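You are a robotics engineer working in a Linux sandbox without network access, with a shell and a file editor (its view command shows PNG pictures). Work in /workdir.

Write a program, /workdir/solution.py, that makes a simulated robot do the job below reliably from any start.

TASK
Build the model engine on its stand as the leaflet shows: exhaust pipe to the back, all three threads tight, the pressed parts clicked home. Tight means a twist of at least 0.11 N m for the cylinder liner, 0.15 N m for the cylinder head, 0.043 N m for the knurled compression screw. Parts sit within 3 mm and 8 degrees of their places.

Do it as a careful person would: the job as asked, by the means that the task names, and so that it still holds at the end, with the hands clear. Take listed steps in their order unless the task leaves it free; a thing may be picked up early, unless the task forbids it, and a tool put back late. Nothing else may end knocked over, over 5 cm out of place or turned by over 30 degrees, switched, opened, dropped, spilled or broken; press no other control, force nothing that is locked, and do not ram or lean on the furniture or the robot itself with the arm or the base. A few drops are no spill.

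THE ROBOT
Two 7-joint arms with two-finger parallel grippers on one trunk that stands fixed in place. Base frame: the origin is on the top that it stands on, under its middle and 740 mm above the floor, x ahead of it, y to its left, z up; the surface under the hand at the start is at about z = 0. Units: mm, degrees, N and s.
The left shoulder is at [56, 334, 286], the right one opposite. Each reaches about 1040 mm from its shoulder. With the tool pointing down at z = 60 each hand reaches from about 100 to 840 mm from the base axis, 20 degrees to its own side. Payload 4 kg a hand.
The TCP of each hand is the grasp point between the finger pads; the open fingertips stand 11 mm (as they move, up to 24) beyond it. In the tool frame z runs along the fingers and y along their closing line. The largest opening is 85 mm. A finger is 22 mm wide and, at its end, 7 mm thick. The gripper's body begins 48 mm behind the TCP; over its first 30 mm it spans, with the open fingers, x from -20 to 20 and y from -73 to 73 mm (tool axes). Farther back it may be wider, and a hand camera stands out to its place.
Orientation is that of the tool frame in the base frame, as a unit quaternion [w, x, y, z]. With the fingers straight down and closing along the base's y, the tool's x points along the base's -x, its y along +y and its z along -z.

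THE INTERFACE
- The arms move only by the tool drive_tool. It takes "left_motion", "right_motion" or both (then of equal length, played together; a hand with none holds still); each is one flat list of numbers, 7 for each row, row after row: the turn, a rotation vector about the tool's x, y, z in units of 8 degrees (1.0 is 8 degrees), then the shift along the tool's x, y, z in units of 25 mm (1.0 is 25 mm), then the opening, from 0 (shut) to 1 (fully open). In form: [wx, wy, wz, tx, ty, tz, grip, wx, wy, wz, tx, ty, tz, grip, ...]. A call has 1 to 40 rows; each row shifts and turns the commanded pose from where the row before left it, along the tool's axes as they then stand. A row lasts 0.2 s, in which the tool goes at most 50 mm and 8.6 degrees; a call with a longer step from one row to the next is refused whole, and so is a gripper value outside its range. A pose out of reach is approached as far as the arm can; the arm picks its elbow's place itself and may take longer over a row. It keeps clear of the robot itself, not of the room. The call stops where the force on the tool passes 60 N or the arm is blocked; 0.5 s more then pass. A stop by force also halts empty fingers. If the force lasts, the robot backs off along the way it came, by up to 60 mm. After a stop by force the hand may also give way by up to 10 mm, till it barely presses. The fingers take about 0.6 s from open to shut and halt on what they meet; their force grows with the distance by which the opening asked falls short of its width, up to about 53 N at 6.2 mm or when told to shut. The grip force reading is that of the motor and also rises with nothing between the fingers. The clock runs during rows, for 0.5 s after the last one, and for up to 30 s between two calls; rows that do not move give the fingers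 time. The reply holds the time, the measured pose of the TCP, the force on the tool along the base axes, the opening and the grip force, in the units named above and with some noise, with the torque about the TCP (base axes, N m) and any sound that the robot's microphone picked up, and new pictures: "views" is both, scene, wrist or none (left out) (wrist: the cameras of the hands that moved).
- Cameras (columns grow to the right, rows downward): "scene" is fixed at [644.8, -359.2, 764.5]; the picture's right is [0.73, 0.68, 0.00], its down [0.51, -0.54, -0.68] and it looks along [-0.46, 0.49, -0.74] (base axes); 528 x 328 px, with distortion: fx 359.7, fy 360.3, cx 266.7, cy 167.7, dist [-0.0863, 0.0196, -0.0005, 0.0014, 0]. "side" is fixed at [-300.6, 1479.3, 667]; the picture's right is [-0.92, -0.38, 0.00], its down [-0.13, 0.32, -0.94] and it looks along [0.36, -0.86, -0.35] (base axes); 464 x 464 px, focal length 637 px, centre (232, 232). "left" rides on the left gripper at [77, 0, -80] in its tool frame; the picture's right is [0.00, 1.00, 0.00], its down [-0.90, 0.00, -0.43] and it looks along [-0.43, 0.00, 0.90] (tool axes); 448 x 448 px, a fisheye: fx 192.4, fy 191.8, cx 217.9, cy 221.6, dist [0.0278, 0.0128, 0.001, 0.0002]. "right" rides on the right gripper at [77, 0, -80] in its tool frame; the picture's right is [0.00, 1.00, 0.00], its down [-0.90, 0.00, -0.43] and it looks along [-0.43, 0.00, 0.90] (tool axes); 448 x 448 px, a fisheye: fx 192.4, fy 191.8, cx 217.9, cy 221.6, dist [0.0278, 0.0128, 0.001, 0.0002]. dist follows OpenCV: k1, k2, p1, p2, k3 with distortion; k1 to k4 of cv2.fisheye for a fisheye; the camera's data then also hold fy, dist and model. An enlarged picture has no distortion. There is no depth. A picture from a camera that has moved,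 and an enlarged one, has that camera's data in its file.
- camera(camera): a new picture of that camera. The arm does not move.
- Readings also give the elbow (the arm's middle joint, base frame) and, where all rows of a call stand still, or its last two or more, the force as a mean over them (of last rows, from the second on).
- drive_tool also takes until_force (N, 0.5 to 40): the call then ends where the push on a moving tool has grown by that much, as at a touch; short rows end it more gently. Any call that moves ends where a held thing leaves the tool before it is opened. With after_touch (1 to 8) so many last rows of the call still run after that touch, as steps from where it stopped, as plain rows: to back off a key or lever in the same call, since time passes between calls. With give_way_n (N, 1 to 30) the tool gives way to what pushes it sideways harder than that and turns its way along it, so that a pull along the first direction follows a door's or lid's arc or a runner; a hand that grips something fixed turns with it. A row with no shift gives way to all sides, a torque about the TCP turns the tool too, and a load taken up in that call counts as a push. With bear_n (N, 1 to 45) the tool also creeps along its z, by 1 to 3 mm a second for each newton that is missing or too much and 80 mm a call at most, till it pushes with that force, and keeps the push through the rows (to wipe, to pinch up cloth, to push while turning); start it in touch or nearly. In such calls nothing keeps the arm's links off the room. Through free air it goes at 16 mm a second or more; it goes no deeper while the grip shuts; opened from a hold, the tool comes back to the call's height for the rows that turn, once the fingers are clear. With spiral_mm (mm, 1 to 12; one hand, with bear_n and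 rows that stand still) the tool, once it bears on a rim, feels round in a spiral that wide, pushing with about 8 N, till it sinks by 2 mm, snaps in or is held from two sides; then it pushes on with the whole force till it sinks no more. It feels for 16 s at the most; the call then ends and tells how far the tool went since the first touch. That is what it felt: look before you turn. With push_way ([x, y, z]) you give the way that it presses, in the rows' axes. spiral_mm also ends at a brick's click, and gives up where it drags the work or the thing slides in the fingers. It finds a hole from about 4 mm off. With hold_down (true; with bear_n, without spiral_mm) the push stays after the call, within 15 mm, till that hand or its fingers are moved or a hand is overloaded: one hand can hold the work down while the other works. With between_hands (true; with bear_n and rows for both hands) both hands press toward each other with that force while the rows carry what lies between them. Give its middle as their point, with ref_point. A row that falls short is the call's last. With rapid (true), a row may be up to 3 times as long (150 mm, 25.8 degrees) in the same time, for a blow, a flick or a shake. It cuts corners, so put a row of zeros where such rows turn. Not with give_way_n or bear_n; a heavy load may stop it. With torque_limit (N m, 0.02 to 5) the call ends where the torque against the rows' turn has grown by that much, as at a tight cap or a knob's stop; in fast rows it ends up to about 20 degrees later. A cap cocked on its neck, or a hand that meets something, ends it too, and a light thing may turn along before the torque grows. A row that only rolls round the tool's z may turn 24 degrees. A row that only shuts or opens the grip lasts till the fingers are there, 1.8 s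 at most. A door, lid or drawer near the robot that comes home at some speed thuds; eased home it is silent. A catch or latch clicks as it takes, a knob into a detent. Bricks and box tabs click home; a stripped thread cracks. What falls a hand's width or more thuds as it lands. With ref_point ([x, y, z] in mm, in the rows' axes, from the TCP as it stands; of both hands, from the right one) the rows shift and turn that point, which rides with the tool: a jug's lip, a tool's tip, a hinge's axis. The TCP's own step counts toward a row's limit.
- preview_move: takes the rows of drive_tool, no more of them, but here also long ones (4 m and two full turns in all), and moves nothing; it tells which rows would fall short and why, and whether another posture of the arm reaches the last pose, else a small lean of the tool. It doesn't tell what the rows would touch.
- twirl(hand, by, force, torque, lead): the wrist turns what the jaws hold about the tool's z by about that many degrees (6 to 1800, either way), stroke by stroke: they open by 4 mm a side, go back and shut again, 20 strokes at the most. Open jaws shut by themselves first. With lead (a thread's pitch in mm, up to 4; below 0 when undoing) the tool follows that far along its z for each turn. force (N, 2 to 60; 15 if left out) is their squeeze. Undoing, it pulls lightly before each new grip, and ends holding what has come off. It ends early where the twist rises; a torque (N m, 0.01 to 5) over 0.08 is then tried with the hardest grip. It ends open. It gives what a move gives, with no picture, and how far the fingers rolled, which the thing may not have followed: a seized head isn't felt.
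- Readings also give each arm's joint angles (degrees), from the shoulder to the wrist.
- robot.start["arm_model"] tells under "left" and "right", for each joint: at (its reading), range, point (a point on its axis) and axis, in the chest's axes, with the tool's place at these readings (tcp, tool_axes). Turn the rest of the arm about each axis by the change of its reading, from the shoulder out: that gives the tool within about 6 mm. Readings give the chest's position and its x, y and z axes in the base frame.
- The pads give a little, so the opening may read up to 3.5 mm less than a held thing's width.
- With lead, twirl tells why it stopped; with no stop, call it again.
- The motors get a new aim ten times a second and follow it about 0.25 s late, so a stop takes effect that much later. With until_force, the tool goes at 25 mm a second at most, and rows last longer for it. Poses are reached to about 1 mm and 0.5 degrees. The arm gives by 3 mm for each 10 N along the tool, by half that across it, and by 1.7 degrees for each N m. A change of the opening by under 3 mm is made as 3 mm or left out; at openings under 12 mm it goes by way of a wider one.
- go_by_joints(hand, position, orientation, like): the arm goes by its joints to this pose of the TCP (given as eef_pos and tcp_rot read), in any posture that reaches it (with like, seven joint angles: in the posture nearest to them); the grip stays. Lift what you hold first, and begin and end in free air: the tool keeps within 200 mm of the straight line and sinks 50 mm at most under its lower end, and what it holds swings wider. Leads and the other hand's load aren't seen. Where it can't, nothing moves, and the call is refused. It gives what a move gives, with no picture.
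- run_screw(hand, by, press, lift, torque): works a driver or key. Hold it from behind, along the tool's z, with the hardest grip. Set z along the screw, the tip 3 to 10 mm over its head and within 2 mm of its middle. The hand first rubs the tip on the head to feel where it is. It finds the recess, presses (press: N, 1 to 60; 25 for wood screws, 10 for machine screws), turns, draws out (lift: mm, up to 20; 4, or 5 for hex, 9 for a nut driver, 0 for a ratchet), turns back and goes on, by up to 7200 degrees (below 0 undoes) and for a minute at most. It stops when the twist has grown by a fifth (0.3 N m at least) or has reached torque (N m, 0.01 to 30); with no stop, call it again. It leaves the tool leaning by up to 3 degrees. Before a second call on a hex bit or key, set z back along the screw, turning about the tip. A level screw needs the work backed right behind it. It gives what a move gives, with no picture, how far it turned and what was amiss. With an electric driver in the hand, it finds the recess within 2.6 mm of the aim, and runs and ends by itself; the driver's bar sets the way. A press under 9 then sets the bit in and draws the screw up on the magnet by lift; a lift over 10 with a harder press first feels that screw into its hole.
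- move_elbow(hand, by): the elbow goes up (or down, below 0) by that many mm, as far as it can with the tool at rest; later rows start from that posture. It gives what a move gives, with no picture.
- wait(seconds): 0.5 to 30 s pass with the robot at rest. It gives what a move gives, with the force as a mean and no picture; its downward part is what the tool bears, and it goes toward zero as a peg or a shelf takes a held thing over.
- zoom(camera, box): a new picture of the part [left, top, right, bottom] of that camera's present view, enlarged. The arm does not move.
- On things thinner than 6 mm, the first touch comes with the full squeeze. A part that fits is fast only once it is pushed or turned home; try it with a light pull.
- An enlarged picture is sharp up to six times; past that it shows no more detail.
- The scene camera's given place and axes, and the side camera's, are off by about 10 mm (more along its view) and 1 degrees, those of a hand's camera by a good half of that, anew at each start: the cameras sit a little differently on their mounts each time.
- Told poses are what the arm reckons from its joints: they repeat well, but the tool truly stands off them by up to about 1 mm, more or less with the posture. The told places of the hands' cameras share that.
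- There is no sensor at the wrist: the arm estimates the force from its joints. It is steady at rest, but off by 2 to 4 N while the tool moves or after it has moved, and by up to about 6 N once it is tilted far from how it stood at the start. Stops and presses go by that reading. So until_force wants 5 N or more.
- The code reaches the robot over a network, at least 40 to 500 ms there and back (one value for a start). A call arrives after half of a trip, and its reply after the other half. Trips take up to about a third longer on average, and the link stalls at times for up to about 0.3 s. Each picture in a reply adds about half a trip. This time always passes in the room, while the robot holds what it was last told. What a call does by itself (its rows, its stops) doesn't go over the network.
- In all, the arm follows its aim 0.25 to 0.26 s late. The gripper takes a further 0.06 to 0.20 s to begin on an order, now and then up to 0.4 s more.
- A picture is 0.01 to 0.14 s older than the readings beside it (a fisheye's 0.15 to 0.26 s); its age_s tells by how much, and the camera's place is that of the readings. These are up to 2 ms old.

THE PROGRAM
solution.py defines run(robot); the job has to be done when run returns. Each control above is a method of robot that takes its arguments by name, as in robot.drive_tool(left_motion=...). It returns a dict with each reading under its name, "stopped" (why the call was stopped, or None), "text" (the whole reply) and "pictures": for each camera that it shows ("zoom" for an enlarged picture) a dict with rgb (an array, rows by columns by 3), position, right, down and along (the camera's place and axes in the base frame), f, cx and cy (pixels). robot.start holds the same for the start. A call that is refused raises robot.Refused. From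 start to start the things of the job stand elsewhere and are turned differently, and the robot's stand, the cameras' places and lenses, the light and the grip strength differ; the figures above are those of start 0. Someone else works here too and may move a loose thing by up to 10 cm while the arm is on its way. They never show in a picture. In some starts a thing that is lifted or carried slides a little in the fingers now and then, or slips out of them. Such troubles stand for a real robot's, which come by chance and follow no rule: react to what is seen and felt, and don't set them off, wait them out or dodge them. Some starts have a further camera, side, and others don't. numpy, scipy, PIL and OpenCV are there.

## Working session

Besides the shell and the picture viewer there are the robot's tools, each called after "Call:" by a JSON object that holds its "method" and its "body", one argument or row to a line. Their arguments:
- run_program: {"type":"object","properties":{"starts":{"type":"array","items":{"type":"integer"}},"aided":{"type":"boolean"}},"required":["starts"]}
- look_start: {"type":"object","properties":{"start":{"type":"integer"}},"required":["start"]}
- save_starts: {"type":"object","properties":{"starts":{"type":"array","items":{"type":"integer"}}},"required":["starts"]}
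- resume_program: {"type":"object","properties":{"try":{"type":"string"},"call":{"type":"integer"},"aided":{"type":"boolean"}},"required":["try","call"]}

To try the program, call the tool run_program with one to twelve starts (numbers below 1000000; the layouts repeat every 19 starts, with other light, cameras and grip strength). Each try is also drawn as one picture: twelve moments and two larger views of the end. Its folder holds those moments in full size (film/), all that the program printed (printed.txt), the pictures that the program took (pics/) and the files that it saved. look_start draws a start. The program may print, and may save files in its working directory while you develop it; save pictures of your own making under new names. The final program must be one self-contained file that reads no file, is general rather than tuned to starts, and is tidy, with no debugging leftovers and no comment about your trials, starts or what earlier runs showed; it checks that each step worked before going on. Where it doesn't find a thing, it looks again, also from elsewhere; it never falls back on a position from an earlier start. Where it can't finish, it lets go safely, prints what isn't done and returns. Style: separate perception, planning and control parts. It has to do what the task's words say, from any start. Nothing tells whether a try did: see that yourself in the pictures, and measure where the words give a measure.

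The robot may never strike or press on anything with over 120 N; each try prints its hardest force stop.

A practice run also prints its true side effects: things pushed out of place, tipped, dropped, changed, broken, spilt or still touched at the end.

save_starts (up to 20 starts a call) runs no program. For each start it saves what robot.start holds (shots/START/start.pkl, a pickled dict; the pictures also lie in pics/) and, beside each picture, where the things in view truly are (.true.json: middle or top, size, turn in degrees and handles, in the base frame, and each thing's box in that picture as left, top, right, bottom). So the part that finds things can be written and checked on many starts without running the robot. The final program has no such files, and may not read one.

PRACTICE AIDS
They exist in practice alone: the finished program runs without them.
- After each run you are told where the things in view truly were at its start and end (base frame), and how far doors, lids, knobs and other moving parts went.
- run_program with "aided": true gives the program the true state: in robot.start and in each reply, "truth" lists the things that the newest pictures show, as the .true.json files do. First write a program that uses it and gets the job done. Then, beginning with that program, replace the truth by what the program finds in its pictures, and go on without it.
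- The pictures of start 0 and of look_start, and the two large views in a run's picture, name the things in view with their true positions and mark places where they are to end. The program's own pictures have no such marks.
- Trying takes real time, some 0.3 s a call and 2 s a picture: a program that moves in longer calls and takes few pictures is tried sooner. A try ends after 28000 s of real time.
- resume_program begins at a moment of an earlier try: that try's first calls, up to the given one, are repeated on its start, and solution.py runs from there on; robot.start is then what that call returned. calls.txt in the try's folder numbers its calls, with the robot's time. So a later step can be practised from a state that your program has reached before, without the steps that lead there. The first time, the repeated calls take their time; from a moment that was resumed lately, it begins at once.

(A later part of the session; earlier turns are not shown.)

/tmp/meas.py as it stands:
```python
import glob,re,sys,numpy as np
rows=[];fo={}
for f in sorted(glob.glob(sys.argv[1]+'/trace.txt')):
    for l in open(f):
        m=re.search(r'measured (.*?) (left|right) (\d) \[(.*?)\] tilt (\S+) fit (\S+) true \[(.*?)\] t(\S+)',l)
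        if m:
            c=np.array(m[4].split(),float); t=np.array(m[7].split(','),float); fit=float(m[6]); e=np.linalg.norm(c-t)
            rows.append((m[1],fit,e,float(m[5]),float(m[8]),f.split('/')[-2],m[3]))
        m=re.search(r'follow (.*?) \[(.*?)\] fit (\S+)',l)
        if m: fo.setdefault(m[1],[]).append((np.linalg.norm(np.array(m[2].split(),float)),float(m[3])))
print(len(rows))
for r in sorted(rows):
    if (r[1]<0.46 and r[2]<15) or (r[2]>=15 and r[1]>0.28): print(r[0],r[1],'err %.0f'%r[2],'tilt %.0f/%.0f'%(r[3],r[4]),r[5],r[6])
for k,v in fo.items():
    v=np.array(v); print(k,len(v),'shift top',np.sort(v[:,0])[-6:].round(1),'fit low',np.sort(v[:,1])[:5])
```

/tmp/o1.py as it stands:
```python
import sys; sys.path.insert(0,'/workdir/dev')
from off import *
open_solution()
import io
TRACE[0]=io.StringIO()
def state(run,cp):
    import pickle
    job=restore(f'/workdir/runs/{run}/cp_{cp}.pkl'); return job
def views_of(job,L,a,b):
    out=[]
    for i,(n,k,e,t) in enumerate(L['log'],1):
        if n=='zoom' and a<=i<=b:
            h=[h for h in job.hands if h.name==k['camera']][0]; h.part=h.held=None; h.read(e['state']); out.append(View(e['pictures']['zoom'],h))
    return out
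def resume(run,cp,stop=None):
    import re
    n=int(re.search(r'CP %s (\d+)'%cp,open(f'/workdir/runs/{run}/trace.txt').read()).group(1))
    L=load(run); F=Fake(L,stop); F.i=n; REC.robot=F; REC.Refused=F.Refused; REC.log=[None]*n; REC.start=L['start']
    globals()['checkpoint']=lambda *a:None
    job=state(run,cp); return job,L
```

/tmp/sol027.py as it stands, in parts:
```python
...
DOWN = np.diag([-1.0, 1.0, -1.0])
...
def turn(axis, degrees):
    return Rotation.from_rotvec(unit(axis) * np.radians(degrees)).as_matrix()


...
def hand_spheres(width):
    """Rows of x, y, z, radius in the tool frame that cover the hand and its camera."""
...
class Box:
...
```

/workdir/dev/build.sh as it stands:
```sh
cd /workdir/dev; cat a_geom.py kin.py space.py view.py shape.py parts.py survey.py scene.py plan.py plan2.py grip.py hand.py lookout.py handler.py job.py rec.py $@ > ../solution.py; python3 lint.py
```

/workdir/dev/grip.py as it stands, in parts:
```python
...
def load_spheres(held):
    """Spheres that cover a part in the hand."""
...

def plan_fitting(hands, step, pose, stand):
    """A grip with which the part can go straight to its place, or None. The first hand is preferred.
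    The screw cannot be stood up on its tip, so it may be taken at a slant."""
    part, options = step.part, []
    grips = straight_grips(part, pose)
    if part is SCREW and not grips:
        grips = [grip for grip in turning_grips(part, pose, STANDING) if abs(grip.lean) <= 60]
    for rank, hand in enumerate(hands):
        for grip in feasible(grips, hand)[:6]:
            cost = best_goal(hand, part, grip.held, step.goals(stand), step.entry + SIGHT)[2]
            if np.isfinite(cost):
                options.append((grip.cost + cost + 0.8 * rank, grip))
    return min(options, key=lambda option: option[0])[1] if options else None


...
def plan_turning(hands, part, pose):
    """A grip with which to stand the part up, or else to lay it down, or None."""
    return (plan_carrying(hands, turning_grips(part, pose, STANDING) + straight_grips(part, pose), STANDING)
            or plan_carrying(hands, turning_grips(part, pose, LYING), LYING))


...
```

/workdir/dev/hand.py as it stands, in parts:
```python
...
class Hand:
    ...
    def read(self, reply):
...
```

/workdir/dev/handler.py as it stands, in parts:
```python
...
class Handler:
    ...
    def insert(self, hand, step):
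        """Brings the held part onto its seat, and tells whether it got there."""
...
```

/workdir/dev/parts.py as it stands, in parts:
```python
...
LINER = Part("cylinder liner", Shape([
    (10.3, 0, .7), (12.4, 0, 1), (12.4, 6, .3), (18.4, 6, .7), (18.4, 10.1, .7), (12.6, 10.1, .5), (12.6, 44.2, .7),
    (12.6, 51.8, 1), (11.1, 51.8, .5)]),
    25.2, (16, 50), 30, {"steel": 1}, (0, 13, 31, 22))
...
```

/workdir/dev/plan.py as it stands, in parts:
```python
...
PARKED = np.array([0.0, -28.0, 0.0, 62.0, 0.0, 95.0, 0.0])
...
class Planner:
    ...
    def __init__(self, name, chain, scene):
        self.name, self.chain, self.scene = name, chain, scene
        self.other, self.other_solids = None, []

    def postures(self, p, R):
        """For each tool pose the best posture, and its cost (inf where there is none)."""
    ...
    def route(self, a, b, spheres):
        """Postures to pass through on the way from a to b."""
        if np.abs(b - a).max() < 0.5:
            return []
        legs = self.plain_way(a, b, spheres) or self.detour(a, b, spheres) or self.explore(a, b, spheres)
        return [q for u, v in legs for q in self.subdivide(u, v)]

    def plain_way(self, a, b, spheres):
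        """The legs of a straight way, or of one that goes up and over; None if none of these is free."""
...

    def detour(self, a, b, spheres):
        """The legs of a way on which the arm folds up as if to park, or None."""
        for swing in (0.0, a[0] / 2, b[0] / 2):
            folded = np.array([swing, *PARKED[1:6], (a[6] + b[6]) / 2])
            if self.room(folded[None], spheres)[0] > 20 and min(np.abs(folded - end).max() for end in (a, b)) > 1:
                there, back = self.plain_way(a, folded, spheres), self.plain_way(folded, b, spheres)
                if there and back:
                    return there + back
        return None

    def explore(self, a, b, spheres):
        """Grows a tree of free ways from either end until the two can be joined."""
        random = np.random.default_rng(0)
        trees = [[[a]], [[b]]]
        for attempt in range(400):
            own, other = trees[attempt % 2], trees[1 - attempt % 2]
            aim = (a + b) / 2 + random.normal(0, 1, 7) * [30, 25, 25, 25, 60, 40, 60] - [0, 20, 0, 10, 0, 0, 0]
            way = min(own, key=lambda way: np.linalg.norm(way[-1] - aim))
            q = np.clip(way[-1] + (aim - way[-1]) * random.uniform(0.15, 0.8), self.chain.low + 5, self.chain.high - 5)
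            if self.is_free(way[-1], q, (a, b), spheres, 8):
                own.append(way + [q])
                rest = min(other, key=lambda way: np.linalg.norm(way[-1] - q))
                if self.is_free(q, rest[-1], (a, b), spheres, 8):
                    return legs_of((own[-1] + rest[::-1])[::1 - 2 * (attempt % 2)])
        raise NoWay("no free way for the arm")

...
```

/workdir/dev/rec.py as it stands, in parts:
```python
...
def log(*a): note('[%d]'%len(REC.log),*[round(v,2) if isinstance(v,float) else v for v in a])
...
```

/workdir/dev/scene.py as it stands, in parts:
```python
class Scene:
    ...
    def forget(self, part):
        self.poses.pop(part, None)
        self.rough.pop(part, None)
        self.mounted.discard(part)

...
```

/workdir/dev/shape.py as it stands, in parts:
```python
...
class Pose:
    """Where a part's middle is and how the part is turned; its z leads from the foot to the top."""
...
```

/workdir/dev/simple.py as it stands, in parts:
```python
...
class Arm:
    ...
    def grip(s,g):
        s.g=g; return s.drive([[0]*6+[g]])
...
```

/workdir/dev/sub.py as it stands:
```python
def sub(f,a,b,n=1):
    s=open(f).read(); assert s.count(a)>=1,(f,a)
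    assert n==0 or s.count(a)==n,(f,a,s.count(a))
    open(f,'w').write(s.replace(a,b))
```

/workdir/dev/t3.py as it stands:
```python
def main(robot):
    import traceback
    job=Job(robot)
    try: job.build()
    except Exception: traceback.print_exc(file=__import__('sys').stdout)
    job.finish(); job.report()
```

```bash
cd /workdir/dev; cat > /tmp/e4.py <<'E'
import sys; sys.path.insert(0,'/workdir/dev')
from sub import sub
s=open('plan.py').read()
a=s.index('    def detour('); b=s.index('    def explore(')
s=s[:a]+s[b:]
s=s.replace(' or self.detour(a, b, spheres)','')
s=s.replace('''        random = np.random.default_rng(0)
        trees = [[[a]], [[b]]]
        for attempt in range(400):
''','''        random, trees = self.random, [[[a]], [[b]]]
        log("explore", self.name, a, b)
        for attempt in range(1200):
''')
s=s.replace('''        self.other, self.other_solids = None, []
''','''        self.other, self.other_solids = None, []
        self.random = np.random.default_rng(0)
''')
open('plan.py','w').write(s)
sub('grip.py','''def plan_fitting(''','''def best_grip(options):
    """Of pairs of cost and grip the cheapest grip, if possible one that the arm gets to by a plain way; or None."""
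    grips = [grip for _, grip in sorted(options, key=lambda option: option[0])]
    plain = (grip for grip in grips if grip.hand.planner.plain_way(
        np.append(PARKED[:6], grip.posture[6]), grip.posture, hand_spheres(grip.opening)))
    return next(plain, grips[0]) if grips else None


def plan_fitting(''')
s=open('grip.py').read()
assert s.count('min(options, key=lambda option: option[0])[1] if options else None')==2
open('grip.py','w').write(s.replace('min(options, key=lambda option: option[0])[1] if options else None','best_grip(options)'))
E
python3 /tmp/e4.py; sh build.sh t3.py
cat > /tmp/g.py <<'E'
exec(open('/tmp/o1.py').read())
import time
def lying(part,c,yaw,tilt=90): return Pose(part.shape,c,turn(Z,yaw)@turn(Y,tilt))
job=state('030_start135','liner')
job.scene.fixed['behind']=Box([-450, 0, 500], [200, 3000, 1000])
for h in job.hands: h.planner.random=np.random.default_rng(0)
old=best_grip
def best_grip(options):
    for c,g in sorted(options,key=lambda o:o[0]):
        print(round(c,2),g.hand.name,g.attitude,g.lean,g.posture.round(0),bool(g.hand.planner.plain_way(np.append(PARKED[:6], g.posture[6]), g.posture, hand_spheres(g.opening))))
    return old(options)
for yaw in (-147,33):
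    pose=lying(LINER,[87.2,183.6,17.8],yaw,102); job.scene.forget(LINER); job.scene.poses[LINER]=pose
    g=plan_turning(job.hands,LINER,pose); print('->',g.hand.name,g.lean,g.attitude)
a=np.array([155.8,47.4,30.4,128.9,9.5,58.5,-152.3]); b=np.array([56.88,52.53,0.,74.27,16.13,95.4,18.39])
job.scene.forget(LINER); pl=job.hands[0].planner
sp=np.vstack([hand_spheres(25.5),load_spheres(Pose(LINER.shape,[2,0,25],turn(Y,-45)@DOWN))])
for i in range(5):
    t=time.time()
    try: r=pl.explore(a,b,sp); print(len(r),'%.0fs'%(time.time()-t))
    except NoWay: print('none','%.0fs'%(time.time()-t))
E
python3 /tmp/g.py
```

```text
unknown attrs ['Pickler', 'Unpickler', '__module__', 'drive_tool', 'format_exc', 'go_by_joints', 'print_exc', 'stdout']
unused ['restore', 'run', 'time'] ['persistent_id', 'persistent_load']
3.78 left standing -45 [134.  45.   0. 127.  24.  66. 166.] False
4.32 left standing 55 [134.  36.   0. 134.  26.  58. -14.] True
4.76 left standing 60 [134.  32.   0. 137.  27.  54. -14.] True
-> left 55 standing
3.87 right lying -105 [ 88.  38.   0.  90.   3.  50. 123.] True
3.89 right lying -100 [ 86.  40.   0.  86.  -2.  55. 129.] True
3.92 right lying 100 [ 86.  40.   0.  86.  -2.  55. -51.] True
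3.99 right lying 105 [ 88.  38.   0.  90.   3.  50. -57.] True
5.0 left lying -125 [ 96.  20.   0. 136.  13.  49.  46.] True
5.07 left lying 125 [  96.   20.    0.  136.   13.   49. -134.] True
5.43 left lying -120 [ 68.  21. -30. 137.  21.  49.  37.] True
6.1 left lying 145 [129.  32.   0. 138.  26.  54. 165.] False
-> right -105 lying
10 6s
none 18s
14 5s
11 4s
14 12s
```

Call:
{"method": "run_program", "body": {
  "starts": [159,160,161,162,163,164,165,166,167,168,169,173],
  "aided": true
}}

```text
start 159: the program ran to its end; ended at 2165 s after 749 calls; force stops 0; side effects: none; picture: runs/031_start159/film.png
truly, at the start (base frame, mm): exhaust ring middle [265.0, 187.0, 21.0], turned -55.0 degrees; finned jacket middle [371.0, 116.0, 26.0], turned 100.0 degrees; fuel tank middle [410.0, -219.0, 45.0], turned -47.0 degrees; cylinder liner middle [155.0, -114.0, 16.0], turned 119.0 degrees; contra piston middle [370.0, 180.0, 23.0], turned -90.0 degrees; cylinder head middle [237.0, -282.0, 27.0], turned 111.0 degrees; knurled compression screw middle [375.0, -370.0, 29.0], turned -90.0 degrees; intake venturi middle [344.0, -261.0, 23.0], turned 101.0 degrees; air filter middle [431.0, -302.0, 27.0], turned 163.0 degrees; tank cap middle [254.0, -452.0, 7.0], turned 111.0 degrees; club t-shirt middle [444.0, -565.0, 35.0], its own corners (two of the hem, then the upper outer ends) [[363.0, -561.0, 2.0], [439.0, -542.0, 1.0], [460.0, -663.0, 1.0], [383.0, -492.0, 3.0]], the middle of its top edge [535.0, -618.0, 2.0], 17% lying open; model engine leaflet middle [588.0, -22.0, 133.0], turned -84.0 degrees; engine crankcase middle [275.0, -90.0, 59.0], turned -90.0 degrees; engine board middle [315.0, -90.0, 15.0], turned -90.0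 degrees; carbon arm middle [658.0, -785.0, 213.0], turned -176.0 degrees
truly, at the end (base frame, mm): exhaust ring middle [287.0, -86.0, 93.0], turned -94.0 degrees; finned jacket middle [275.0, -85.0, 110.0], turned 97.0 degrees; fuel tank middle [275.0, -160.0, 57.0], turned 132.0 degrees; cylinder liner middle [275.0, -85.0, 103.0], turned -40.0 degrees; contra piston middle [275.0, -85.0, 129.0], turned -48.0 degrees; cylinder head middle [275.0, -85.0, 133.0], turned 91.0 degrees; knurled compression screw middle [275.0, -85.0, 150.0], turned -79.0 degrees; intake venturi middle [275.0, -37.0, 80.0], turned -131.0 degrees; air filter middle [275.0, -37.0, 99.0], turned 148.0 degrees; tank cap middle [275.0, -160.0, 85.0], turned 61.0 degrees
Looking again: the fingers did not close on the venturi.
The engine is built.

start 160: the program ran to its end; ended at 1933 s after 745 calls; force stops 0; side effects: none; picture: runs/031_start160/film.png
truly, at the start (base frame, mm): exhaust ring middle [265.0, 287.0, 21.0], turned -55.0 degrees; finned jacket middle [388.0, -56.0, 26.0], turned 90.0 degrees; fuel tank middle [364.0, -179.0, 45.0], turned -112.0 degrees; cylinder liner middle [275.0, 164.0, 31.0], turned 82.0 degrees; contra piston middle [370.0, 280.0, 23.0], turned -90.0 degrees; cylinder head middle [218.0, -336.0, 20.0], turned -49.0 degrees; knurled compression screw middle [375.0, -270.0, 29.0], turned -90.0 degrees; intake venturi middle [427.0, -192.0, 23.0], turned 175.0 degrees; air filter middle [416.0, 207.0, 27.0], turned -105.0 degrees; tank cap middle [229.0, -251.0, 22.0], turned -109.0 degrees; model engine leaflet middle [577.0, 122.0, 133.0], turned -97.0 degrees; engine crankcase middle [275.0, 10.0, 59.0], turned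 -90.0 degrees; engine board middle [315.0, 10.0, 15.0], turned -90.0 degrees
truly, at the end (base frame, mm): exhaust ring middle [288.0, 15.0, 93.0], turned -92.0 degrees; finned jacket middle [275.0, 16.0, 110.0], turned 148.0 degrees; fuel tank middle [276.0, -59.0, 57.0], turned 8.0 degrees; cylinder liner middle [275.0, 15.0, 103.0], turned 131.0 degrees; contra piston middle [275.0, 15.0, 129.0], turned 165.0 degrees; cylinder head middle [275.0, 15.0, 133.0], turned -64.0 degrees; knurled compression screw middle [275.0, 15.0, 150.0], turned -17.0 degrees; intake venturi middle [276.0, 63.0, 80.0], turned 94.0 degrees; air filter middle [276.0, 63.0, 99.0], turned 120.0 degrees; tank cap middle [276.0, -59.0, 85.0], turned -80.0 degrees
Looking again: the fingers did not close on the exhaust ring.
The engine is built.

start 161: the program ran to its end; ended at 1657 s after 628 calls; force stops 0; side effects: none; picture: runs/031_start161/film.png
truly, at the start (base frame, mm): exhaust ring middle [265.0, 287.0, 21.0], turned -55.0 degrees; finned jacket middle [418.0, 182.0, 26.0], turned -147.0 degrees; fuel tank middle [431.0, -112.0, 45.0], turned 164.0 degrees; cylinder liner middle [176.0, -14.0, 23.0], turned 161.0 degrees; contra piston middle [370.0, 280.0, 23.0], turned -90.0 degrees; cylinder head middle [262.0, -350.0, 12.0], turned 45.0 degrees; knurled compression screw middle [375.0, -270.0, 29.0], turned -90.0 degrees; intake venturi middle [424.0, 107.0, 23.0], turned -170.0 degrees; air filter middle [420.0, 8.0, 27.0], turned 91.0 degrees; tank cap middle [291.0, -147.0, 22.0], turned 91.0 degrees; model engine leaflet middle [596.0, 51.0, 133.0], turned -87.0 degrees; club t-shirt middle [444.0, -465.0, 35.0], its own corners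 (two of the hem, then the upper outer ends) [[363.0, -461.0, 2.0], [439.0, -442.0, 1.0], [460.0, -563.0, 1.0], [383.0, -392.0, 3.0]], the middle of its top edge [535.0, -518.0, 2.0], 17% lying open; engine crankcase middle [275.0, 10.0, 59.0], turned -90.0 degrees; engine board middle [315.0, 10.0, 15.0], turned -90.0 degrees
truly, at the end (base frame, mm): exhaust ring middle [288.0, 15.0, 93.0], turned -92.0 degrees; finned jacket middle [276.0, 16.0, 110.0], turned 91.0 degrees; fuel tank middle [276.0, -59.0, 57.0], turned 169.0 degrees; cylinder liner middle [275.0, 16.0, 103.0], turned -75.0 degrees; contra piston middle [275.0, 16.0, 129.0], turned 133.0 degrees; cylinder head middle [275.0, 16.0, 133.0], turned 35.0 degrees; knurled compression screw middle [275.0, 16.0, 150.0], turned 1.0 degrees; intake venturi middle [276.0, 64.0, 80.0], turned -17.0 degrees; air filter middle [276.0, 64.0, 99.0], turned 61.0 degrees; tank cap middle [276.0, -59.0, 85.0], turned -134.0 degrees
The engine is built.

start 162: the program ran to its end; ended at 2764 s after 976 calls; force stops 0; side effects: none; picture: runs/031_start162/film.png
truly, at the start (base frame, mm): exhaust ring middle [265.0, 287.0, 21.0], turned -55.0 degrees; finned jacket middle [388.0, 98.0, 26.0], turned -88.0 degrees; fuel tank middle [334.0, -188.0, 45.0], turned -179.0 degrees; cylinder liner middle [162.0, -1.0, 16.0], turned -162.0 degrees; contra piston middle [370.0, 280.0, 23.0], turned -90.0 degrees; cylinder head middle [201.0, -333.0, 20.0], turned -147.0 degrees; knurled compression screw middle [375.0, -270.0, 29.0], turned -90.0 degrees; intake venturi middle [429.0, 164.0, 23.0], turned 82.0 degrees; air filter middle [402.0, 197.0, 27.0], turned -173.0 degrees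; tank cap middle [289.0, -291.0, 22.0], turned 21.0 degrees; model engine leaflet middle [580.0, -29.0, 133.0], turned -93.0 degrees; engine crankcase middle [275.0, 10.0, 59.0], turned -90.0 degrees; engine board middle [315.0, 10.0, 15.0], turned -90.0 degrees
truly, at the end (base frame, mm): exhaust ring middle [288.0, 16.0, 93.0], turned -87.0 degrees; finned jacket middle [275.0, 16.0, 110.0], turned -132.0 degrees; fuel tank middle [275.0, -59.0, 57.0], turned -45.0 degrees; cylinder liner middle [275.0, 16.0, 103.0], turned 136.0 degrees; contra piston middle [275.0, 16.0, 129.0], turned -115.0 degrees; cylinder head middle [275.0, 16.0, 133.0], turned -108.0 degrees; knurled compression screw middle [275.0, 16.0, 150.0], turned 0.0 degrees; intake venturi middle [275.0, 64.0, 80.0], turned 138.0 degrees; air filter middle [275.0, 64.0, 99.0], turned 87.0 degrees; tank cap middle [275.0, -59.0, 85.0], turned -3.0 degrees
Looking again: the cylinder liner slipped out of the fingers.
Looking again: the fingers did not close on the contra piston.
Looking again: the cylinder head slipped out of the fingers.
Looking again: the air filter slipped out of the fingers.
Looking again: the tank cap slipped out of the fingers.
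The engine is built.

start 163: the program ran to its end; ended at 1752 s after 676 calls; force stops 0; side effects: none; picture: runs/031_start163/film.png
truly, at the start (base frame, mm): exhaust ring middle [265.0, 287.0, 21.0], turned -55.0 degrees; finned jacket middle [372.0, 108.0, 26.0], turned -171.0 degrees; fuel tank middle [378.0, -40.0, 45.0], turned -167.0 degrees; cylinder liner middle [158.0, 114.0, 16.0], turned 164.0 degrees; contra piston middle [370.0, 280.0, 23.0], turned -90.0 degrees; cylinder head middle [291.0, -251.0, 27.0], turned 145.0 degrees; knurled compression screw middle [375.0, -270.0, 29.0], turned -90.0 degrees; intake venturi middle [348.0, -107.0, 23.0], turned 75.0 degrees; air filter middle [412.0, 225.0, 27.0], turned 88.0 degrees; tank cap middle [197.0, -305.0, 22.0], turned 142.0 degrees; engine crankcase middle [275.0, 10.0, 59.0], turned -90.0 degrees; model engine leaflet middle [568.0, 48.0, 133.0], turned -94.0 degrees; engine board middle [315.0, 10.0, 15.0], turned -90.0 degrees
truly, at the end (base frame, mm): exhaust ring middle [287.0, 15.0, 93.0], turned -89.0 degrees; finned jacket middle [275.0, 15.0, 110.0], turned 161.0 degrees; fuel tank middle [275.0, -60.0, 57.0], turned 133.0 degrees; cylinder liner middle [275.0, 15.0, 103.0], turned -143.0 degrees; contra piston middle [275.0, 15.0, 129.0], turned -134.0 degrees; cylinder head middle [275.0, 15.0, 133.0], turned -129.0 degrees; knurled compression screw middle [275.0, 15.0, 150.0], turned 29.0 degrees; intake venturi middle [275.0, 63.0, 80.0], turned 92.0 degrees; air filter middle [275.0, 63.0, 99.0], turned 46.0 degrees; tank cap middle [275.0, -60.0, 85.0], turned 35.0 degrees
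The engine is built.

start 164: the program ran to its end; ended at 2001 s after 760 calls; force stops 0; side effects: none; picture: runs/031_start164/film.png
truly, at the start (base frame, mm): exhaust ring middle [265.0, 287.0, 21.0], turned -55.0 degrees; finned jacket middle [384.0, 200.0, 26.0], turned 165.0 degrees; fuel tank middle [423.0, -164.0, 45.0], turned 98.0 degrees; cylinder liner middle [169.0, 149.0, 20.0], turned 120.0 degrees; contra piston middle [370.0, 280.0, 23.0], turned -90.0 degrees; cylinder head middle [216.0, -237.0, 27.0], turned 2.0 degrees; knurled compression screw middle [375.0, -270.0, 29.0], turned -90.0 degrees; intake venturi middle [413.0, -49.0, 23.0], turned -154.0 degrees; air filter middle [471.0, 87.0, 12.0], turned 86.0 degrees; tank cap middle [173.0, -144.0, 7.0], turned -143.0 degrees; model engine leaflet middle [584.0, -44.0, 133.0], turned -90.0 degrees; engine crankcase middle [275.0, 10.0, 59.0], turned -90.0 degrees; engine board middle [315.0, 10.0, 15.0], turned -90.0 degrees; club t-shirt middle [444.0, -465.0, 35.0], its own corners (two of the hem, then the upper outer ends) [[363.0, -461.0, 2.0], [439.0, -442.0, 1.0], [460.0, -563.0, 1.0], [383.0, -392.0, 3.0]], the middle of its top edge [535.0, -518.0, 2.0], 17% lying open
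truly, at the end (base frame, mm): exhaust ring middle [288.0, 14.0, 93.0], turned -91.0 degrees; finned jacket middle [275.0, 15.0, 110.0], turned 60.0 degrees; fuel tank middle [275.0, -60.0, 57.0], turned 83.0 degrees; cylinder liner middle [275.0, 14.0, 103.0], turned 126.0 degrees; contra piston middle [275.0, 14.0, 129.0], turned 165.0 degrees; cylinder head middle [275.0, 14.0, 133.0], turned -47.0 degrees; knurled compression screw middle [275.0, 14.0, 150.0], turned -90.0 degrees; intake venturi middle [275.0, 62.0, 80.0], turned 120.0 degrees; air filter middle [275.0, 62.0, 99.0], turned 111.0 degrees; tank cap middle [275.0, -60.0, 85.0], turned -81.0 degrees
Looking again: the fingers did not close on the venturi.
The engine is built.

start 165: the program ran to its end; ended at 1666 s after 679 calls; force stops 0; side effects: none; picture: runs/031_start165/film.png
truly, at the start (base frame, mm): exhaust ring middle [265.0, 287.0, 21.0], turned -55.0 degrees; finned jacket middle [427.0, 142.0, 26.0], turned -95.0 degrees; fuel tank middle [364.0, -194.0, 45.0], turned 29.0 degrees; cylinder liner middle [149.0, 183.0, 16.0], turned -123.0 degrees; contra piston middle [370.0, 280.0, 23.0], turned -90.0 degrees; cylinder head middle [168.0, -214.0, 12.0], turned 154.0 degrees; knurled compression screw middle [375.0, -270.0, 29.0], turned -90.0 degrees; intake venturi middle [397.0, -129.0, 23.0], turned -175.0 degrees; air filter middle [358.0, 166.0, 27.0], turned 62.0 degrees; tank cap middle [303.0, -337.0, 7.0], turned 138.0 degrees; model engine leaflet middle [594.0, 47.0, 133.0], turned -90.0 degrees; engine crankcase middle [275.0, 10.0, 59.0], turned -90.0 degrees; engine board middle [315.0, 10.0, 15.0], turned -90.0 degrees; club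 t-shirt middle [444.0, -465.0, 35.0], its own corners (two of the hem, then the upper outer ends) [[363.0, -461.0, 2.0], [439.0, -442.0, 1.0], [460.0, -563.0, 1.0], [383.0, -392.0, 3.0]], the middle of its top edge [535.0, -518.0, 2.0], 17% lying open
truly, at the end (base frame, mm): exhaust ring middle [288.0, 15.0, 93.0], turned -92.0 degrees; finned jacket middle [276.0, 14.0, 110.0], turned -130.0 degrees; fuel tank middle [276.0, -60.0, 57.0], turned 13.0 degrees; cylinder liner middle [275.0, 15.0, 103.0], turned -30.0 degrees; contra piston middle [275.0, 15.0, 129.0], turned 164.0 degrees; cylinder head middle [275.0, 15.0, 133.0], turned 131.0 degrees; knurled compression screw middle [275.0, 15.0, 150.0], turned -75.0 degrees; intake venturi middle [275.0, 63.0, 80.0], turned 75.0 degrees; air filter middle [275.0, 63.0, 99.0], turned -103.0 degrees; tank cap middle [276.0, -60.0, 85.0], turned 168.0 degrees
The engine is built.

start 166: the program ran to its end; ended at 2821 s after 1016 calls; force stops 0; side effects: none; picture: runs/031_start166/film.png
truly, at the start (base frame, mm): exhaust ring middle [265.0, 287.0, 21.0], turned -55.0 degrees; finned jacket middle [425.0, 96.0, 26.0], turned -80.0 degrees; fuel tank middle [374.0, 32.0, 45.0], turned 78.0 degrees; cylinder liner middle [149.0, 190.0, 16.0], turned 171.0 degrees; contra piston middle [370.0, 280.0, 23.0], turned -90.0 degrees; cylinder head middle [168.0, -281.0, 12.0], turned 6.0 degrees; knurled compression screw middle [375.0, -270.0, 29.0], turned -90.0 degrees; intake venturi middle [344.0, -85.0, 23.0], turned 163.0 degrees; air filter middle [479.0, 20.0, 12.0], turned 137.0 degrees; tank cap middle [295.0, -194.0, 22.0], turned 78.0 degrees; engine crankcase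 middle [275.0, 10.0, 59.0], turned -90.0 degrees; model engine leaflet middle [587.0, 7.0, 133.0], turned -92.0 degrees; engine board middle [315.0, 10.0, 15.0], turned -90.0 degrees
truly, at the end (base frame, mm): exhaust ring middle [288.0, 15.0, 93.0], turned -89.0 degrees; finned jacket middle [275.0, 15.0, 110.0], turned -51.0 degrees; fuel tank middle [276.0, -60.0, 57.0], turned 63.0 degrees; cylinder liner middle [275.0, 15.0, 103.0], turned 89.0 degrees; contra piston middle [275.0, 15.0, 129.0], turned -134.0 degrees; cylinder head middle [275.0, 15.0, 133.0], turned 64.0 degrees; knurled compression screw middle [275.0, 15.0, 150.0], turned -12.0 degrees; intake venturi middle [275.0, 63.0, 80.0], turned -166.0 degrees; air filter middle [275.0, 63.0, 99.0], turned 135.0 degrees; tank cap middle [276.0, -60.0, 85.0], turned 78.0 degrees
Looking again: the cylinder liner slipped out of the fingers.
Looking again: the fingers did not close on the cylinder liner.
Looking again: the venturi slipped out of the fingers.
The engine is built.

start 167: the program ran to its end; ended at 1802 s after 708 calls; force stops 0; side effects: none; picture: runs/031_start167/film.png
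truly, at the start (base frame, mm): exhaust ring middle [265.0, 337.0, 21.0], turned -55.0 degrees; finned jacket middle [371.0, 129.0, 26.0], turned -53.0 degrees; fuel tank middle [396.0, -75.0, 45.0], turned 159.0 degrees; cylinder liner middle [214.0, 219.0, 31.0], turned -144.0 degrees; contra piston middle [370.0, 330.0, 23.0], turned -90.0 degrees; cylinder head middle [149.0, -94.0, 12.0], turned -120.0 degrees; knurled compression screw middle [375.0, -220.0, 29.0], turned -90.0 degrees; intake venturi middle [395.0, 270.0, 23.0], turned 149.0 degrees; air filter middle [366.0, 20.0, 27.0], turned 15.0 degrees; tank cap middle [234.0, -289.0, 11.0], turned 31.0 degrees; model engine leaflet middle [594.0, 125.0, 133.0], turned -86.0 degrees; engine crankcase middle [275.0, 60.0, 59.0], turned -90.0 degrees; engine board middle [315.0, 60.0, 15.0], turned -90.0 degrees
truly, at the end (base frame, mm): exhaust ring middle [288.0, 64.0, 93.0], turned -91.0 degrees; finned jacket middle [276.0, 65.0, 110.0], turned -83.0 degrees; fuel tank middle [276.0, -10.0, 57.0], turned -82.0 degrees; cylinder liner middle [276.0, 65.0, 103.0], turned 93.0 degrees; contra piston middle [276.0, 65.0, 129.0], turned 149.0 degrees; cylinder head middle [276.0, 65.0, 133.0], turned -66.0 degrees; knurled compression screw middle [276.0, 65.0, 150.0], turned 30.0 degrees; intake venturi middle [276.0, 113.0, 80.0], turned 19.0 degrees; air filter middle [276.0, 113.0, 99.0], turned 1.0 degrees; tank cap middle [276.0, -10.0, 85.0], turned -169.0 degrees
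The engine is built.

start 168: the program ran to its end; ended at 1920 s after 729 calls; force stops 0; side effects: none; picture: runs/031_start168/film.png
truly, at the start (base frame, mm): exhaust ring middle [265.0, 287.0, 21.0], turned -55.0 degrees; finned jacket middle [397.0, -30.0, 26.0], turned 3.0 degrees; fuel tank middle [415.0, -151.0, 45.0], turned 0.0 degrees; cylinder liner middle [214.0, 162.0, 31.0], turned -140.0 degrees; contra piston middle [370.0, 280.0, 23.0], turned -90.0 degrees; cylinder head middle [256.0, -348.0, 20.0], turned -172.0 degrees; knurled compression screw middle [375.0, -270.0, 29.0], turned -90.0 degrees; intake venturi middle [355.0, 125.0, 23.0], turned 127.0 degrees; air filter middle [384.0, -95.0, 27.0], turned 80.0 degrees; tank cap middle [309.0, -302.0, 22.0], turned 0.0 degrees; model engine leaflet middle [569.0, 4.0, 133.0], turned -90.0 degrees; engine crankcase middle [275.0, 10.0, 59.0], turned -90.0 degrees; engine board middle [315.0, 10.0, 15.0], turned -90.0 degrees; club t-shirt middle [444.0, -465.0, 35.0], its own corners (two of the hem, then the upper outer ends) [[363.0, -460.0, 2.0], [439.0, -442.0, 1.0], [460.0, -563.0, 1.0], [383.0, -392.0, 3.0]], the middle of its top edge [536.0, -518.0, 2.0], 17% lying open
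truly, at the end (base frame, mm): exhaust ring middle [287.0, 15.0, 93.0], turned -92.0 degrees; finned jacket middle [275.0, 15.0, 110.0], turned 16.0 degrees; fuel tank middle [275.0, -59.0, 57.0], turned -43.0 degrees; cylinder liner middle [275.0, 15.0, 103.0], turned -157.0 degrees; contra piston middle [275.0, 15.0, 129.0], turned -46.0 degrees; cylinder head middle [275.0, 15.0, 133.0], turned -5.0 degrees; knurled compression screw middle [275.0, 15.0, 150.0], turned 14.0 degrees; intake venturi middle [275.0, 63.0, 80.0], turned 135.0 degrees; air filter middle [275.0, 63.0, 99.0], turned 101.0 degrees; tank cap middle [275.0, -59.0, 85.0], turned -105.0 degrees
Looking again: the fingers did not close on the cylinder head.
The engine is built.

start 169: the program ran to its end; ended at 1920 s after 705 calls; force stops 0; side effects: none; picture: runs/031_start169/film.png
truly, at the start (base frame, mm): exhaust ring middle [265.0, 187.0, 21.0], turned -55.0 degrees; finned jacket middle [421.0, 84.0, 26.0], turned -15.0 degrees; fuel tank middle [339.0, -313.0, 45.0], turned -35.0 degrees; cylinder liner middle [287.0, 79.0, 31.0], turned -72.0 degrees; contra piston middle [370.0, 180.0, 23.0], turned -90.0 degrees; cylinder head middle [232.0, -333.0, 27.0], turned -151.0 degrees; knurled compression screw middle [375.0, -370.0, 29.0], turned -90.0 degrees; intake venturi middle [367.0, 65.0, 23.0], turned 137.0 degrees; air filter middle [386.0, -226.0, 27.0], turned -161.0 degrees; tank cap middle [177.0, -299.0, 7.0], turned 90.0 degrees; model engine leaflet middle [609.0, -52.0, 133.0], turned -90.0 degrees; club t-shirt middle [444.0, -565.0, 35.0], its own corners (two of the hem, then the upper outer ends) [[363.0, -561.0, 2.0], [439.0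, -542.0, 1.0], [460.0, -663.0, 1.0], [383.0, -492.0, 3.0]], the middle of its top edge [535.0, -618.0, 2.0], 17% lying open; engine crankcase middle [275.0, -90.0, 59.0], turned -90.0 degrees; engine board middle [315.0, -90.0, 15.0], turned -90.0 degrees
truly, at the end (base frame, mm): exhaust ring middle [287.0, -85.0, 93.0], turned -89.0 degrees; finned jacket middle [275.0, -85.0, 110.0], turned -44.0 degrees; fuel tank middle [275.0, -160.0, 57.0], turned 39.0 degrees; cylinder liner middle [275.0, -85.0, 103.0], turned -56.0 degrees; contra piston middle [275.0, -85.0, 129.0], turned -103.0 degrees; cylinder head middle [275.0, -85.0, 133.0], turned -168.0 degrees; knurled compression screw middle [275.0, -85.0, 150.0], turned -14.0 degrees; intake venturi middle [275.0, -37.0, 80.0], turned -91.0 degrees; air filter middle [275.0, -37.0, 99.0], turned -133.0 degrees; tank cap middle [275.0, -160.0, 85.0], turned 172.0 degrees
The engine is built.

start 173: the program ran to its end; ended at 2064 s after 720 calls; force stops 0; side effects: none; picture: runs/031_start173/film.png
truly, at the start (base frame, mm): exhaust ring middle [215.0, 287.0, 21.0], turned -55.0 degrees; finned jacket middle [274.0, 164.0, 26.0], turned 142.0 degrees; fuel tank middle [268.0, -157.0, 45.0], turned 66.0 degrees; cylinder liner middle [88.0, 184.0, 16.0], turned -147.0 degrees; contra piston middle [320.0, 280.0, 23.0], turned -90.0 degrees; cylinder head middle [132.0, -275.0, 21.0], turned -103.0 degrees; knurled compression screw middle [325.0, -270.0, 29.0], turned -90.0 degrees; intake venturi middle [372.0, -6.0, 23.0], turned -169.0 degrees; air filter middle [352.0, 147.0, 27.0], turned 124.0 degrees; tank cap middle [256.0, -333.0, 12.0], turned -47.0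 degrees; model engine leaflet middle [511.0, -52.0, 133.0], turned -89.0 degrees; engine crankcase middle [225.0, 10.0, 59.0], turned -90.0 degrees; engine board middle [265.0, 10.0, 15.0], turned -90.0 degrees
truly, at the end (base frame, mm): exhaust ring middle [238.0, 16.0, 93.0], turned -90.0 degrees; finned jacket middle [225.0, 16.0, 110.0], turned -179.0 degrees; fuel tank middle [225.0, -59.0, 57.0], turned 36.0 degrees; cylinder liner middle [225.0, 15.0, 103.0], turned -156.0 degrees; contra piston middle [225.0, 15.0, 129.0], turned -106.0 degrees; cylinder head middle [225.0, 15.0, 133.0], turned -61.0 degrees; knurled compression screw middle [225.0, 15.0, 150.0], turned -77.0 degrees; intake venturi middle [225.0, 63.0, 80.0], turned 24.0 degrees; air filter middle [225.0, 63.0, 99.0], turned -145.0 degrees; tank cap middle [225.0, -59.0, 85.0], turned 114.0 degrees
Looking again: the contra piston slipped out of the fingers.
The engine is built.
```

```bash
cd /workdir/runs; for d in 03[01]_*; do echo $d snaps $(grep -c "heard: snap" $d/trace.txt) pops $(grep -c "heard: pop\|crack" $d/trace.txt) explore $(grep -c explore $d/trace.txt) lastpush $(grep -c "last push" $d/trace.txt) maxpress $(grep -o "press [0-9]* \[" $d/trace.txt | sort -k2 -n | tail -1) twirls $(grep -o "twirl [0-9.]* [A-Za-z]*" $d/trace.txt | awk '{printf "%d%s ",$2,substr($3,1,1)}') strokes $(grep -c stroke $d/trace.txt); done; python3 /tmp/meas.py '/workdir/runs/031_*' | tail -22
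```

```text
030_start129 snaps 4 pops 0 explore 0 lastpush 0 maxpress press 45 [ twirls 1000F 71T 0T 830F 245T 2T strokes 9
030_start135 snaps 4 pops 0 explore 0 lastpush 0 maxpress press 22 [ twirls 890F 193T 0T 840F 255T 1T strokes 7
030_start141 snaps 4 pops 0 explore 0 lastpush 0 maxpress press 30 [ twirls 980F 94T 1T 850F 219T 12T strokes 8
030_start147 snaps 4 pops 0 explore 0 lastpush 0 maxpress press 30 [ twirls 890F 181T 1T 810F 270T 2T strokes 7
030_start150 snaps 4 pops 0 explore 0 lastpush 0 maxpress press 30 [ twirls 940F 119T 0T 1020F 71T 2T strokes 7
030_start151 snaps 4 pops 0 explore 0 lastpush 0 maxpress press 22 [ twirls 980F 94T 0T 1030F 45T 11T strokes 10
030_start152 snaps 4 pops 0 explore 0 lastpush 0 maxpress press 30 [ twirls 860F 219T 0T 900F 193T 2T strokes 7
030_start153 snaps 4 pops 0 explore 0 lastpush 0 maxpress press 38 [ twirls 1000F 95T 16T 930F 135T 2T strokes 7
030_start155 snaps 4 pops 0 explore 0 lastpush 0 maxpress press 30 [ twirls 920F 143T 1T 880F 200T 2T strokes 7
030_start156 snaps 4 pops 0 explore 0 lastpush 0 maxpress press 30 [ twirls 980F 95T 1T 1030F 52T 2T strokes 12
030_start157 snaps 4 pops 0 explore 0 lastpush 0 maxpress press 30 [ twirls 910F 143T 1T 930F 150T 1T strokes 7
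030_start158 snaps 4 pops 0 explore 0 lastpush 0 maxpress press 30 [ twirls 1030F 61T 1T 870F 193T 1T strokes 8
031_start159 snaps 4 pops 0 explore 0 lastpush 0 maxpress press 30 [ twirls 1000F 71T 15T 1020F 69T 1T strokes 7
031_start160 snaps 4 pops 0 explore 0 lastpush 0 maxpress press 30 [ twirls 1000F 71T 0T 850F 237T 13T strokes 8
031_start161 snaps 4 pops 0 explore 0 lastpush 0 maxpress press 38 [ twirls 880F 193T 2T 870F 219T 1T strokes 7
031_start162 snaps 4 pops 0 explore 0 lastpush 0 maxpress press 30 [ twirls 970F 95T 0T 900F 181T 1T strokes 7
031_start163 snaps 4 pops 0 explore 0 lastpush 0 maxpress press 30 [ twirls 890F 202T 0T 790F 296T 2T strokes 7
031_start164 snaps 4 pops 0 explore 0 lastpush 0 maxpress press 30 [ twirls 1000F 71T 1T 930F 143T 2T strokes 7
031_start165 snaps 4 pops 0 explore 0 lastpush 0 maxpress press 30 [ twirls 970F 95T 1T 910F 181T 1T strokes 10
031_start166 snaps 4 pops 0 explore 0 lastpush 0 maxpress press 22 [ twirls 920F 143T 0T 790F 296T 2T strokes 9
031_start167 snaps 4 pops 0 explore 0 lastpush 0 maxpress press 15 [ twirls 1000F 71T 0T 830F 245T 2T strokes 12
031_start168 snaps 4 pops 0 explore 0 lastpush 0 maxpress press 30 [ twirls 890F 193T 2T 880F 193T 1T strokes 7
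031_start169 snaps 4 pops 0 explore 0 lastpush 0 maxpress press 30 [ twirls 850F 219T 1T 990F 95T 2T strokes 10
031_start173 snaps 4 pops 0 explore 1 lastpush 0 maxpress press 30 [ twirls 1000F 71T 1T 870F 219T 1T strokes 7
210
cylinder liner 0.42 err 2 tilt 100/98 031_start160 3
cylinder liner 0.43 err 2 tilt 77/76 031_start161 3
cylinder liner 0.44 err 2 tilt 96/98 031_start169 3
fuel tank 0.42 err 1 tilt 0/0 031_start166 3
stand 36 shift top [1.5 1.9 2.1 2.5 2.5 2.7] fit low [0.39 0.39 0.4  0.41 0.41]
cylinder liner 60 shift top [1.9 2.  2.1 2.1 2.7 2.9] fit low [0.43 0.45 0.48 0.5  0.5 ]
contra piston 12 shift top [0.6 0.6 0.7 0.7 0.7 0.8] fit low [0.75 0.79 0.8  0.83 0.84]
cylinder head 36 shift top [1.6 1.7 1.8 2.  2.1 2.4] fit low [0.67 0.68 0.69 0.69 0.69]
venturi 24 shift top [1.  1.  1.3 1.3 1.5 2.6] fit low [0.68 0.75 0.76 0.77 0.77]
air filter 12 shift top [0.5 0.5 0.7 0.8 1.  1.1] fit low [0.73 0.73 0.77 0.78 0.79]
fuel tank 12 shift top [0.8 1.1 1.2 1.2 1.2 1.5] fit low [0.53 0.53 0.54 0.55 0.57]
tank cap 12 shift top [0.8 0.9 0.9 1.  1.5 1.9] fit low [0.73 0.75 0.81 0.81 0.81]
```

```bash
cd /workdir/runs; sed -n '/^CP liner/,/^CP ring/p' 031_start166/trace.txt | cut -c1-170 | grep -v "gripped\|in hand" | head -50; grep -n "^CP" 031_start166/trace.txt 031_start162/trace.txt | awk '{printf "%s %s; ",$2,$3}'
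```

```text
CP liner 53
[64] measured cylinder liner right 3 [150.88 190.58  17.04] tilt 97.8 fit 0.63 true [149.0, 190.0, 16.0] t98 y171.0
[69] hover right lean 60 [-0.3  -0.31 -0.03] fit 0.66
   > 76 drive_tool stopped in row 7 (right hand): the held thing left the tool; the commanded pose is now the measured one
[76] LOST Lost('the cylinder liner slipped out of the fingers') 
[83] measured cylinder liner right 3 [153.04 189.95   0.39] tilt 134.2 fit 0.15 true [140.0, 164.0, 16.0] t98 y168.0
[99] measured cylinder liner right 3 [140.84 163.91  16.9 ] tilt 97.7 fit 0.58 true [140.0, 164.0, 16.0] t98 y168.0
[102] hover right lean -90 [ 0.01  0.21 -0.01] fit 0.64
[110] set down at [374.43 188.52  33.4 ] 90.0
[116] set down [-0.28 -0.24  0.43]
[127] measured cylinder liner left 3 [370.79 188.32  31.75] tilt 98.3 fit 0.58 true [370.0, 189.0, 31.0] t98 y98.0
[133] hover right lean -45 [0.71 0.6  0.02] fit 0.73
[139] set down at [374.43 188.52  40.94] 0.19
[145] set down [-0.76 -0.17  0.89]
[156] measured cylinder liner left 3 [373.08 188.49  40.9 ] tilt 0.0 fit 0.52 true [373.0, 189.0, 41.0] t0 y-135.0
[159] hover left lean 0.0 [0.19 0.3  0.02] fit 0.58
[165] LOST Lost('the fingers did not close on the cylinder liner') 
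[172] measured cylinder liner left 3 [363.62 205.43  36.34] tilt 77.6 fit 0.11 true [318.0, 226.0, 31.0] t98 y-123.0
[182] measured cylinder liner left 3 [318.51 225.26  31.53] tilt 97.6 fit 0.56 true [318.0, 226.0, 31.0] t98 y-123.0
[186] hover left lean -45 [ 0.96 -0.09 -0.01] fit 0.75
[194] set down at [374.43 188.52  41.03] 0.6
[200] set down [ 0.83 -0.06  0.89]
[208] measured cylinder liner left 3 [374.5  187.47  40.9 ] tilt 0.0 fit 0.57 true [374.0, 187.0, 41.0] t0 y118.0
[211] hover left lean 0.0 [ 0.03 -0.29  0.02] fit 0.63
[222] follow stand [-0.04 -0.73  0.  ] fit 0.39
[228] touch [0.64 1.4  3.17]
[229] bear [0.64 1.3  3.17] rest 3.0
[234] follow cylinder liner [0.54 0.78 0.03] fit 0.53
[240] twirl 920.0 False [275.33  14.59 132.4 ]
[241] twirl 143.0 True [276.03  14.79 131.5 ]
[242] twirl 0.0 True [276.53  14.59 131.5 ]
[249] review left 3 [275.16   4.1   15.  ] 0.06 0.5
[249] inspect cylinder liner [ 0.29  0.14 -0.94] tilt 0.5 yaw -30.3 fit 0.51 true [275.0, 15.0, 103.0] t0 y88.0
CP ring 249
liner 53; ring 249; jacket 288; piston 323; head 366; screw 454; venturi 564; filter 704; tank 928; cap 961; liner 53; ring 193; jacket 234; piston 269; head 338; screw 486; venturi 590; filter 691; tank 815; cap 855; 
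```

```bash
cd /workdir/runs; sed -n '/^CP filter/,/^CP tank/p' 031_start166/trace.txt | cut -c1-170 | head -70; sed -n '/^CP filter/,/^CP tank/p' 030_start129/trace.txt | grep "press" | cut -c1-150; grep -h "press " 03[01]_start1{29,53,61}/trace.txt | grep "press \(38\|45\)"
```

```text
CP filter 704
[710] measured air filter left 3 [479.7   19.67  12.  ] tilt 180.0 fit 0.66 true [479.0, 20.0, 12.0] t176 y137.0
[716] measured fuel tank left 3 [374.35  32.09  44.45] tilt 0.0 fit 0.50 true [374.0, 32.0, 45.0] t0 y78.0
[720] hover left lean 150 [-0.54  0.12  0.04] fit 0.58
[727] gripped [-0.58 -0.28  0.32] [ 0.16 -0.28 -0.09] [480.18  19.37  11.9 ] true [480.0, 20.0, 12.0] t176 y136.0
[728] set down at [ 392.44 -156.34   27.  ] 90.0
[732] in hand [-0.24 -0.11 -0.08] [-0.1  -0.65  0.06] fit 0.56 [ 392.87 -156.07  106.68] true [392.0, -156.0, 107.0] t94 y172.0
[735] set down [ 0.3  -0.68 -0.42]
[746] measured air filter right 3 [ 389.71 -156.72   27.27] tilt 89.8 fit 0.69 true [389.0, -156.0, 27.0] t90 y170.0
[752] hover right lean 50 [-0.26  0.08 -0.06] fit 0.85
[759] gripped [ 4.24 -0.17 -3.28] [-0.31  0.18 -0.37] [ 388.77 -161.92   26.96] true [390.0, -156.0, 27.0] t90 y170.0
[760] set down at [ 392.44 -156.34   27.  ] 90.0
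[762] in hand [-0.18 -0.1   0.08] [-0.05  0.22 -0.06] fit 0.50 [ 391.77 -155.43  107.44] true [391.0, -150.0, 107.0] t90 y-169.0
[766] set down [ 0.15  0.27 -0.12]
[775] measured air filter right 3 [ 391.94 -150.94   27.17] tilt 90.0 fit 0.72 true [392.0, -150.0, 27.0] t90 y-169.0
[779] hover right lean 45 [-0.22 -0.51 -0.12] fit 0.81
[786] gripped [ 7.98 -0.97 -7.8 ] [ 0.18 -0.05  0.18] [ 394.85 -162.36   27.2 ] true [392.0, -150.0, 27.0] t90 y-169.0
[787] set down at [ 392.44 -156.34   27.  ] 90.0
[789] in hand [-1.37  0.15 -1.37] [ 0.17 -6.07  0.13] fit 0.37 [ 392.15 -155.88  109.98] true [389.0, -144.0, 107.0] t90 y-169.0
[789] set down at [ 392.44 -156.34   35.59] 96.1
[791] in hand [-0.09  0.1  -0.04] [0.08 0.14 0.1 ] fit 0.38 [ 392.02 -155.67  116.4 ] true [389.0, -144.0, 114.0] t90 y-169.0
[794] set down [-0.05  0.02 -3.77]
[803] measured air filter right 3 [ 389.86 -145.06   26.96] tilt 86.9 fit 0.54 true [390.0, -144.0, 27.0] t90 y-169.0
[807] hover right lean 45 [-0.35  0.29 -0.04] fit 0.72
[814] gripped [ 2.35  0.44 -2.06] [ 0.13 -0.05  0.13] [ 389.38 -148.34   26.81] true [390.0, -144.0, 27.0] t90 y-169.0
[815] set down at [ 392.44 -156.34   27.  ] 90.0
[817] in hand [0.1  0.08 0.22] [ 0.14 -0.08  0.14] fit 0.60 [ 392.03 -155.69  107.46] true [392.0, -152.0, 108.0] t93 y-170.0
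[820] set down [ 0.28 -0.17 -0.35]
[829] measured air filter right 3 [ 392.76 -152.01   27.06] tilt 90.2 fit 0.77 true [392.0, -151.0, 27.0] t90 y-170.0
[833] hover right lean 45 [-0.24 -0.62 -0.12] fit 0.83
[840] gripped [ 4.71 -0.21 -4.4 ] [0.02 0.07 0.02] [ 393.67 -158.81   26.55] true [393.0, -151.0, 27.0] t90 y-170.0
[841] set down at [ 392.44 -156.34   27.  ] 90.0
[843] in hand [-1.19 -0.04 -1.18] [-0.04  1.38 -0.04] fit 0.53 [ 392.51 -155.69  109.06] true [391.0, -148.0, 107.0] t90 y-170.0
[846] set down [-0.02  0.05  1.02]
[855] measured air filter right 3 [ 391.14 -149.06   27.35] tilt 90.6 fit 0.69 true [391.0, -148.0, 27.0] t90 y-170.0
[859] hover right lean 45 [-0.25 -1.03 -0.13] fit 0.75
[866] gripped [-3.64 -0.29  4.56] [-0.13 -0.24 -0.13] [ 390.57 -143.93   26.49] true [391.0, -148.0, 27.0] t90 y-169.0
[867] set down at [ 392.44 -156.34   27.04] 0.18
[870] in hand [ 0.47 -0.25  0.31] [-0.2   0.08 -0.2 ] fit 0.73 [ 392.01 -155.52  107.82] true [393.0, -155.0, 112.0] t1 y15.0
[873] set down [ 0.21 -0.46 -4.04]
[882] measured air filter right 3 [ 393.93 -156.94   27.  ] tilt 0.0 fit 0.81 true [394.0, -156.0, 27.0] t0 y15.0
[885] hover right lean 0.0 [ 0.12 -0.03  0.  ] fit 0.88
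[892] gripped [-0.21 -0.27  0.06] [-0.07 -0.04  0.  ] [ 394.66 -156.11   26.68] true [394.0, -156.0, 27.0] t0 y15.0
[897] in hand [-0.22 -0.08  0.06] [ 0.11 -0.14 -0.  ] fit 0.55 [274.56  62.57 176.45] true [274.0, 63.0, 177.0] t0 y135.0
[898] follow venturi [1.31 0.69 0.02] fit 0.84
[904] touch [-0.27  0.37  1.35]
[905] bear [0.13 0.67 1.25] rest 1.0
[913] follow air filter [-0.45  0.29  0.02] fit 0.73
[919] press touch [ 0.  -0.2 -1. ]
[920] press 15 [ 0.4 -1.3 -1.2] 0
   > 921 drive_tool heard: snap
[921] press 22 [ 0.3 -1.3 -2.1] 1
[928] review left 3 [275.73   4.25  15.  ] 0.09 0.52
[928] inspect air filter [-0.06  0.23 -1.05] tilt 0.3 yaw -60.0 fit 0.52 true [275.0, 63.0, 99.0] t0 y135.0
CP tank 928
[672] press touch [-0.1 -0.1 -0.1]
[673] press 15 [ 0.2 -0.3 -1.5] 1
[377] press 38 [-0.1  0.1  3. ] 0
[378] press 45 [ 1.  -1.2 -2.5] 1
[725] press 38 [ 1.  -1.4 -1.8] 1
[528] press 38 [ 1.4 -1.3 -3. ] 1
```

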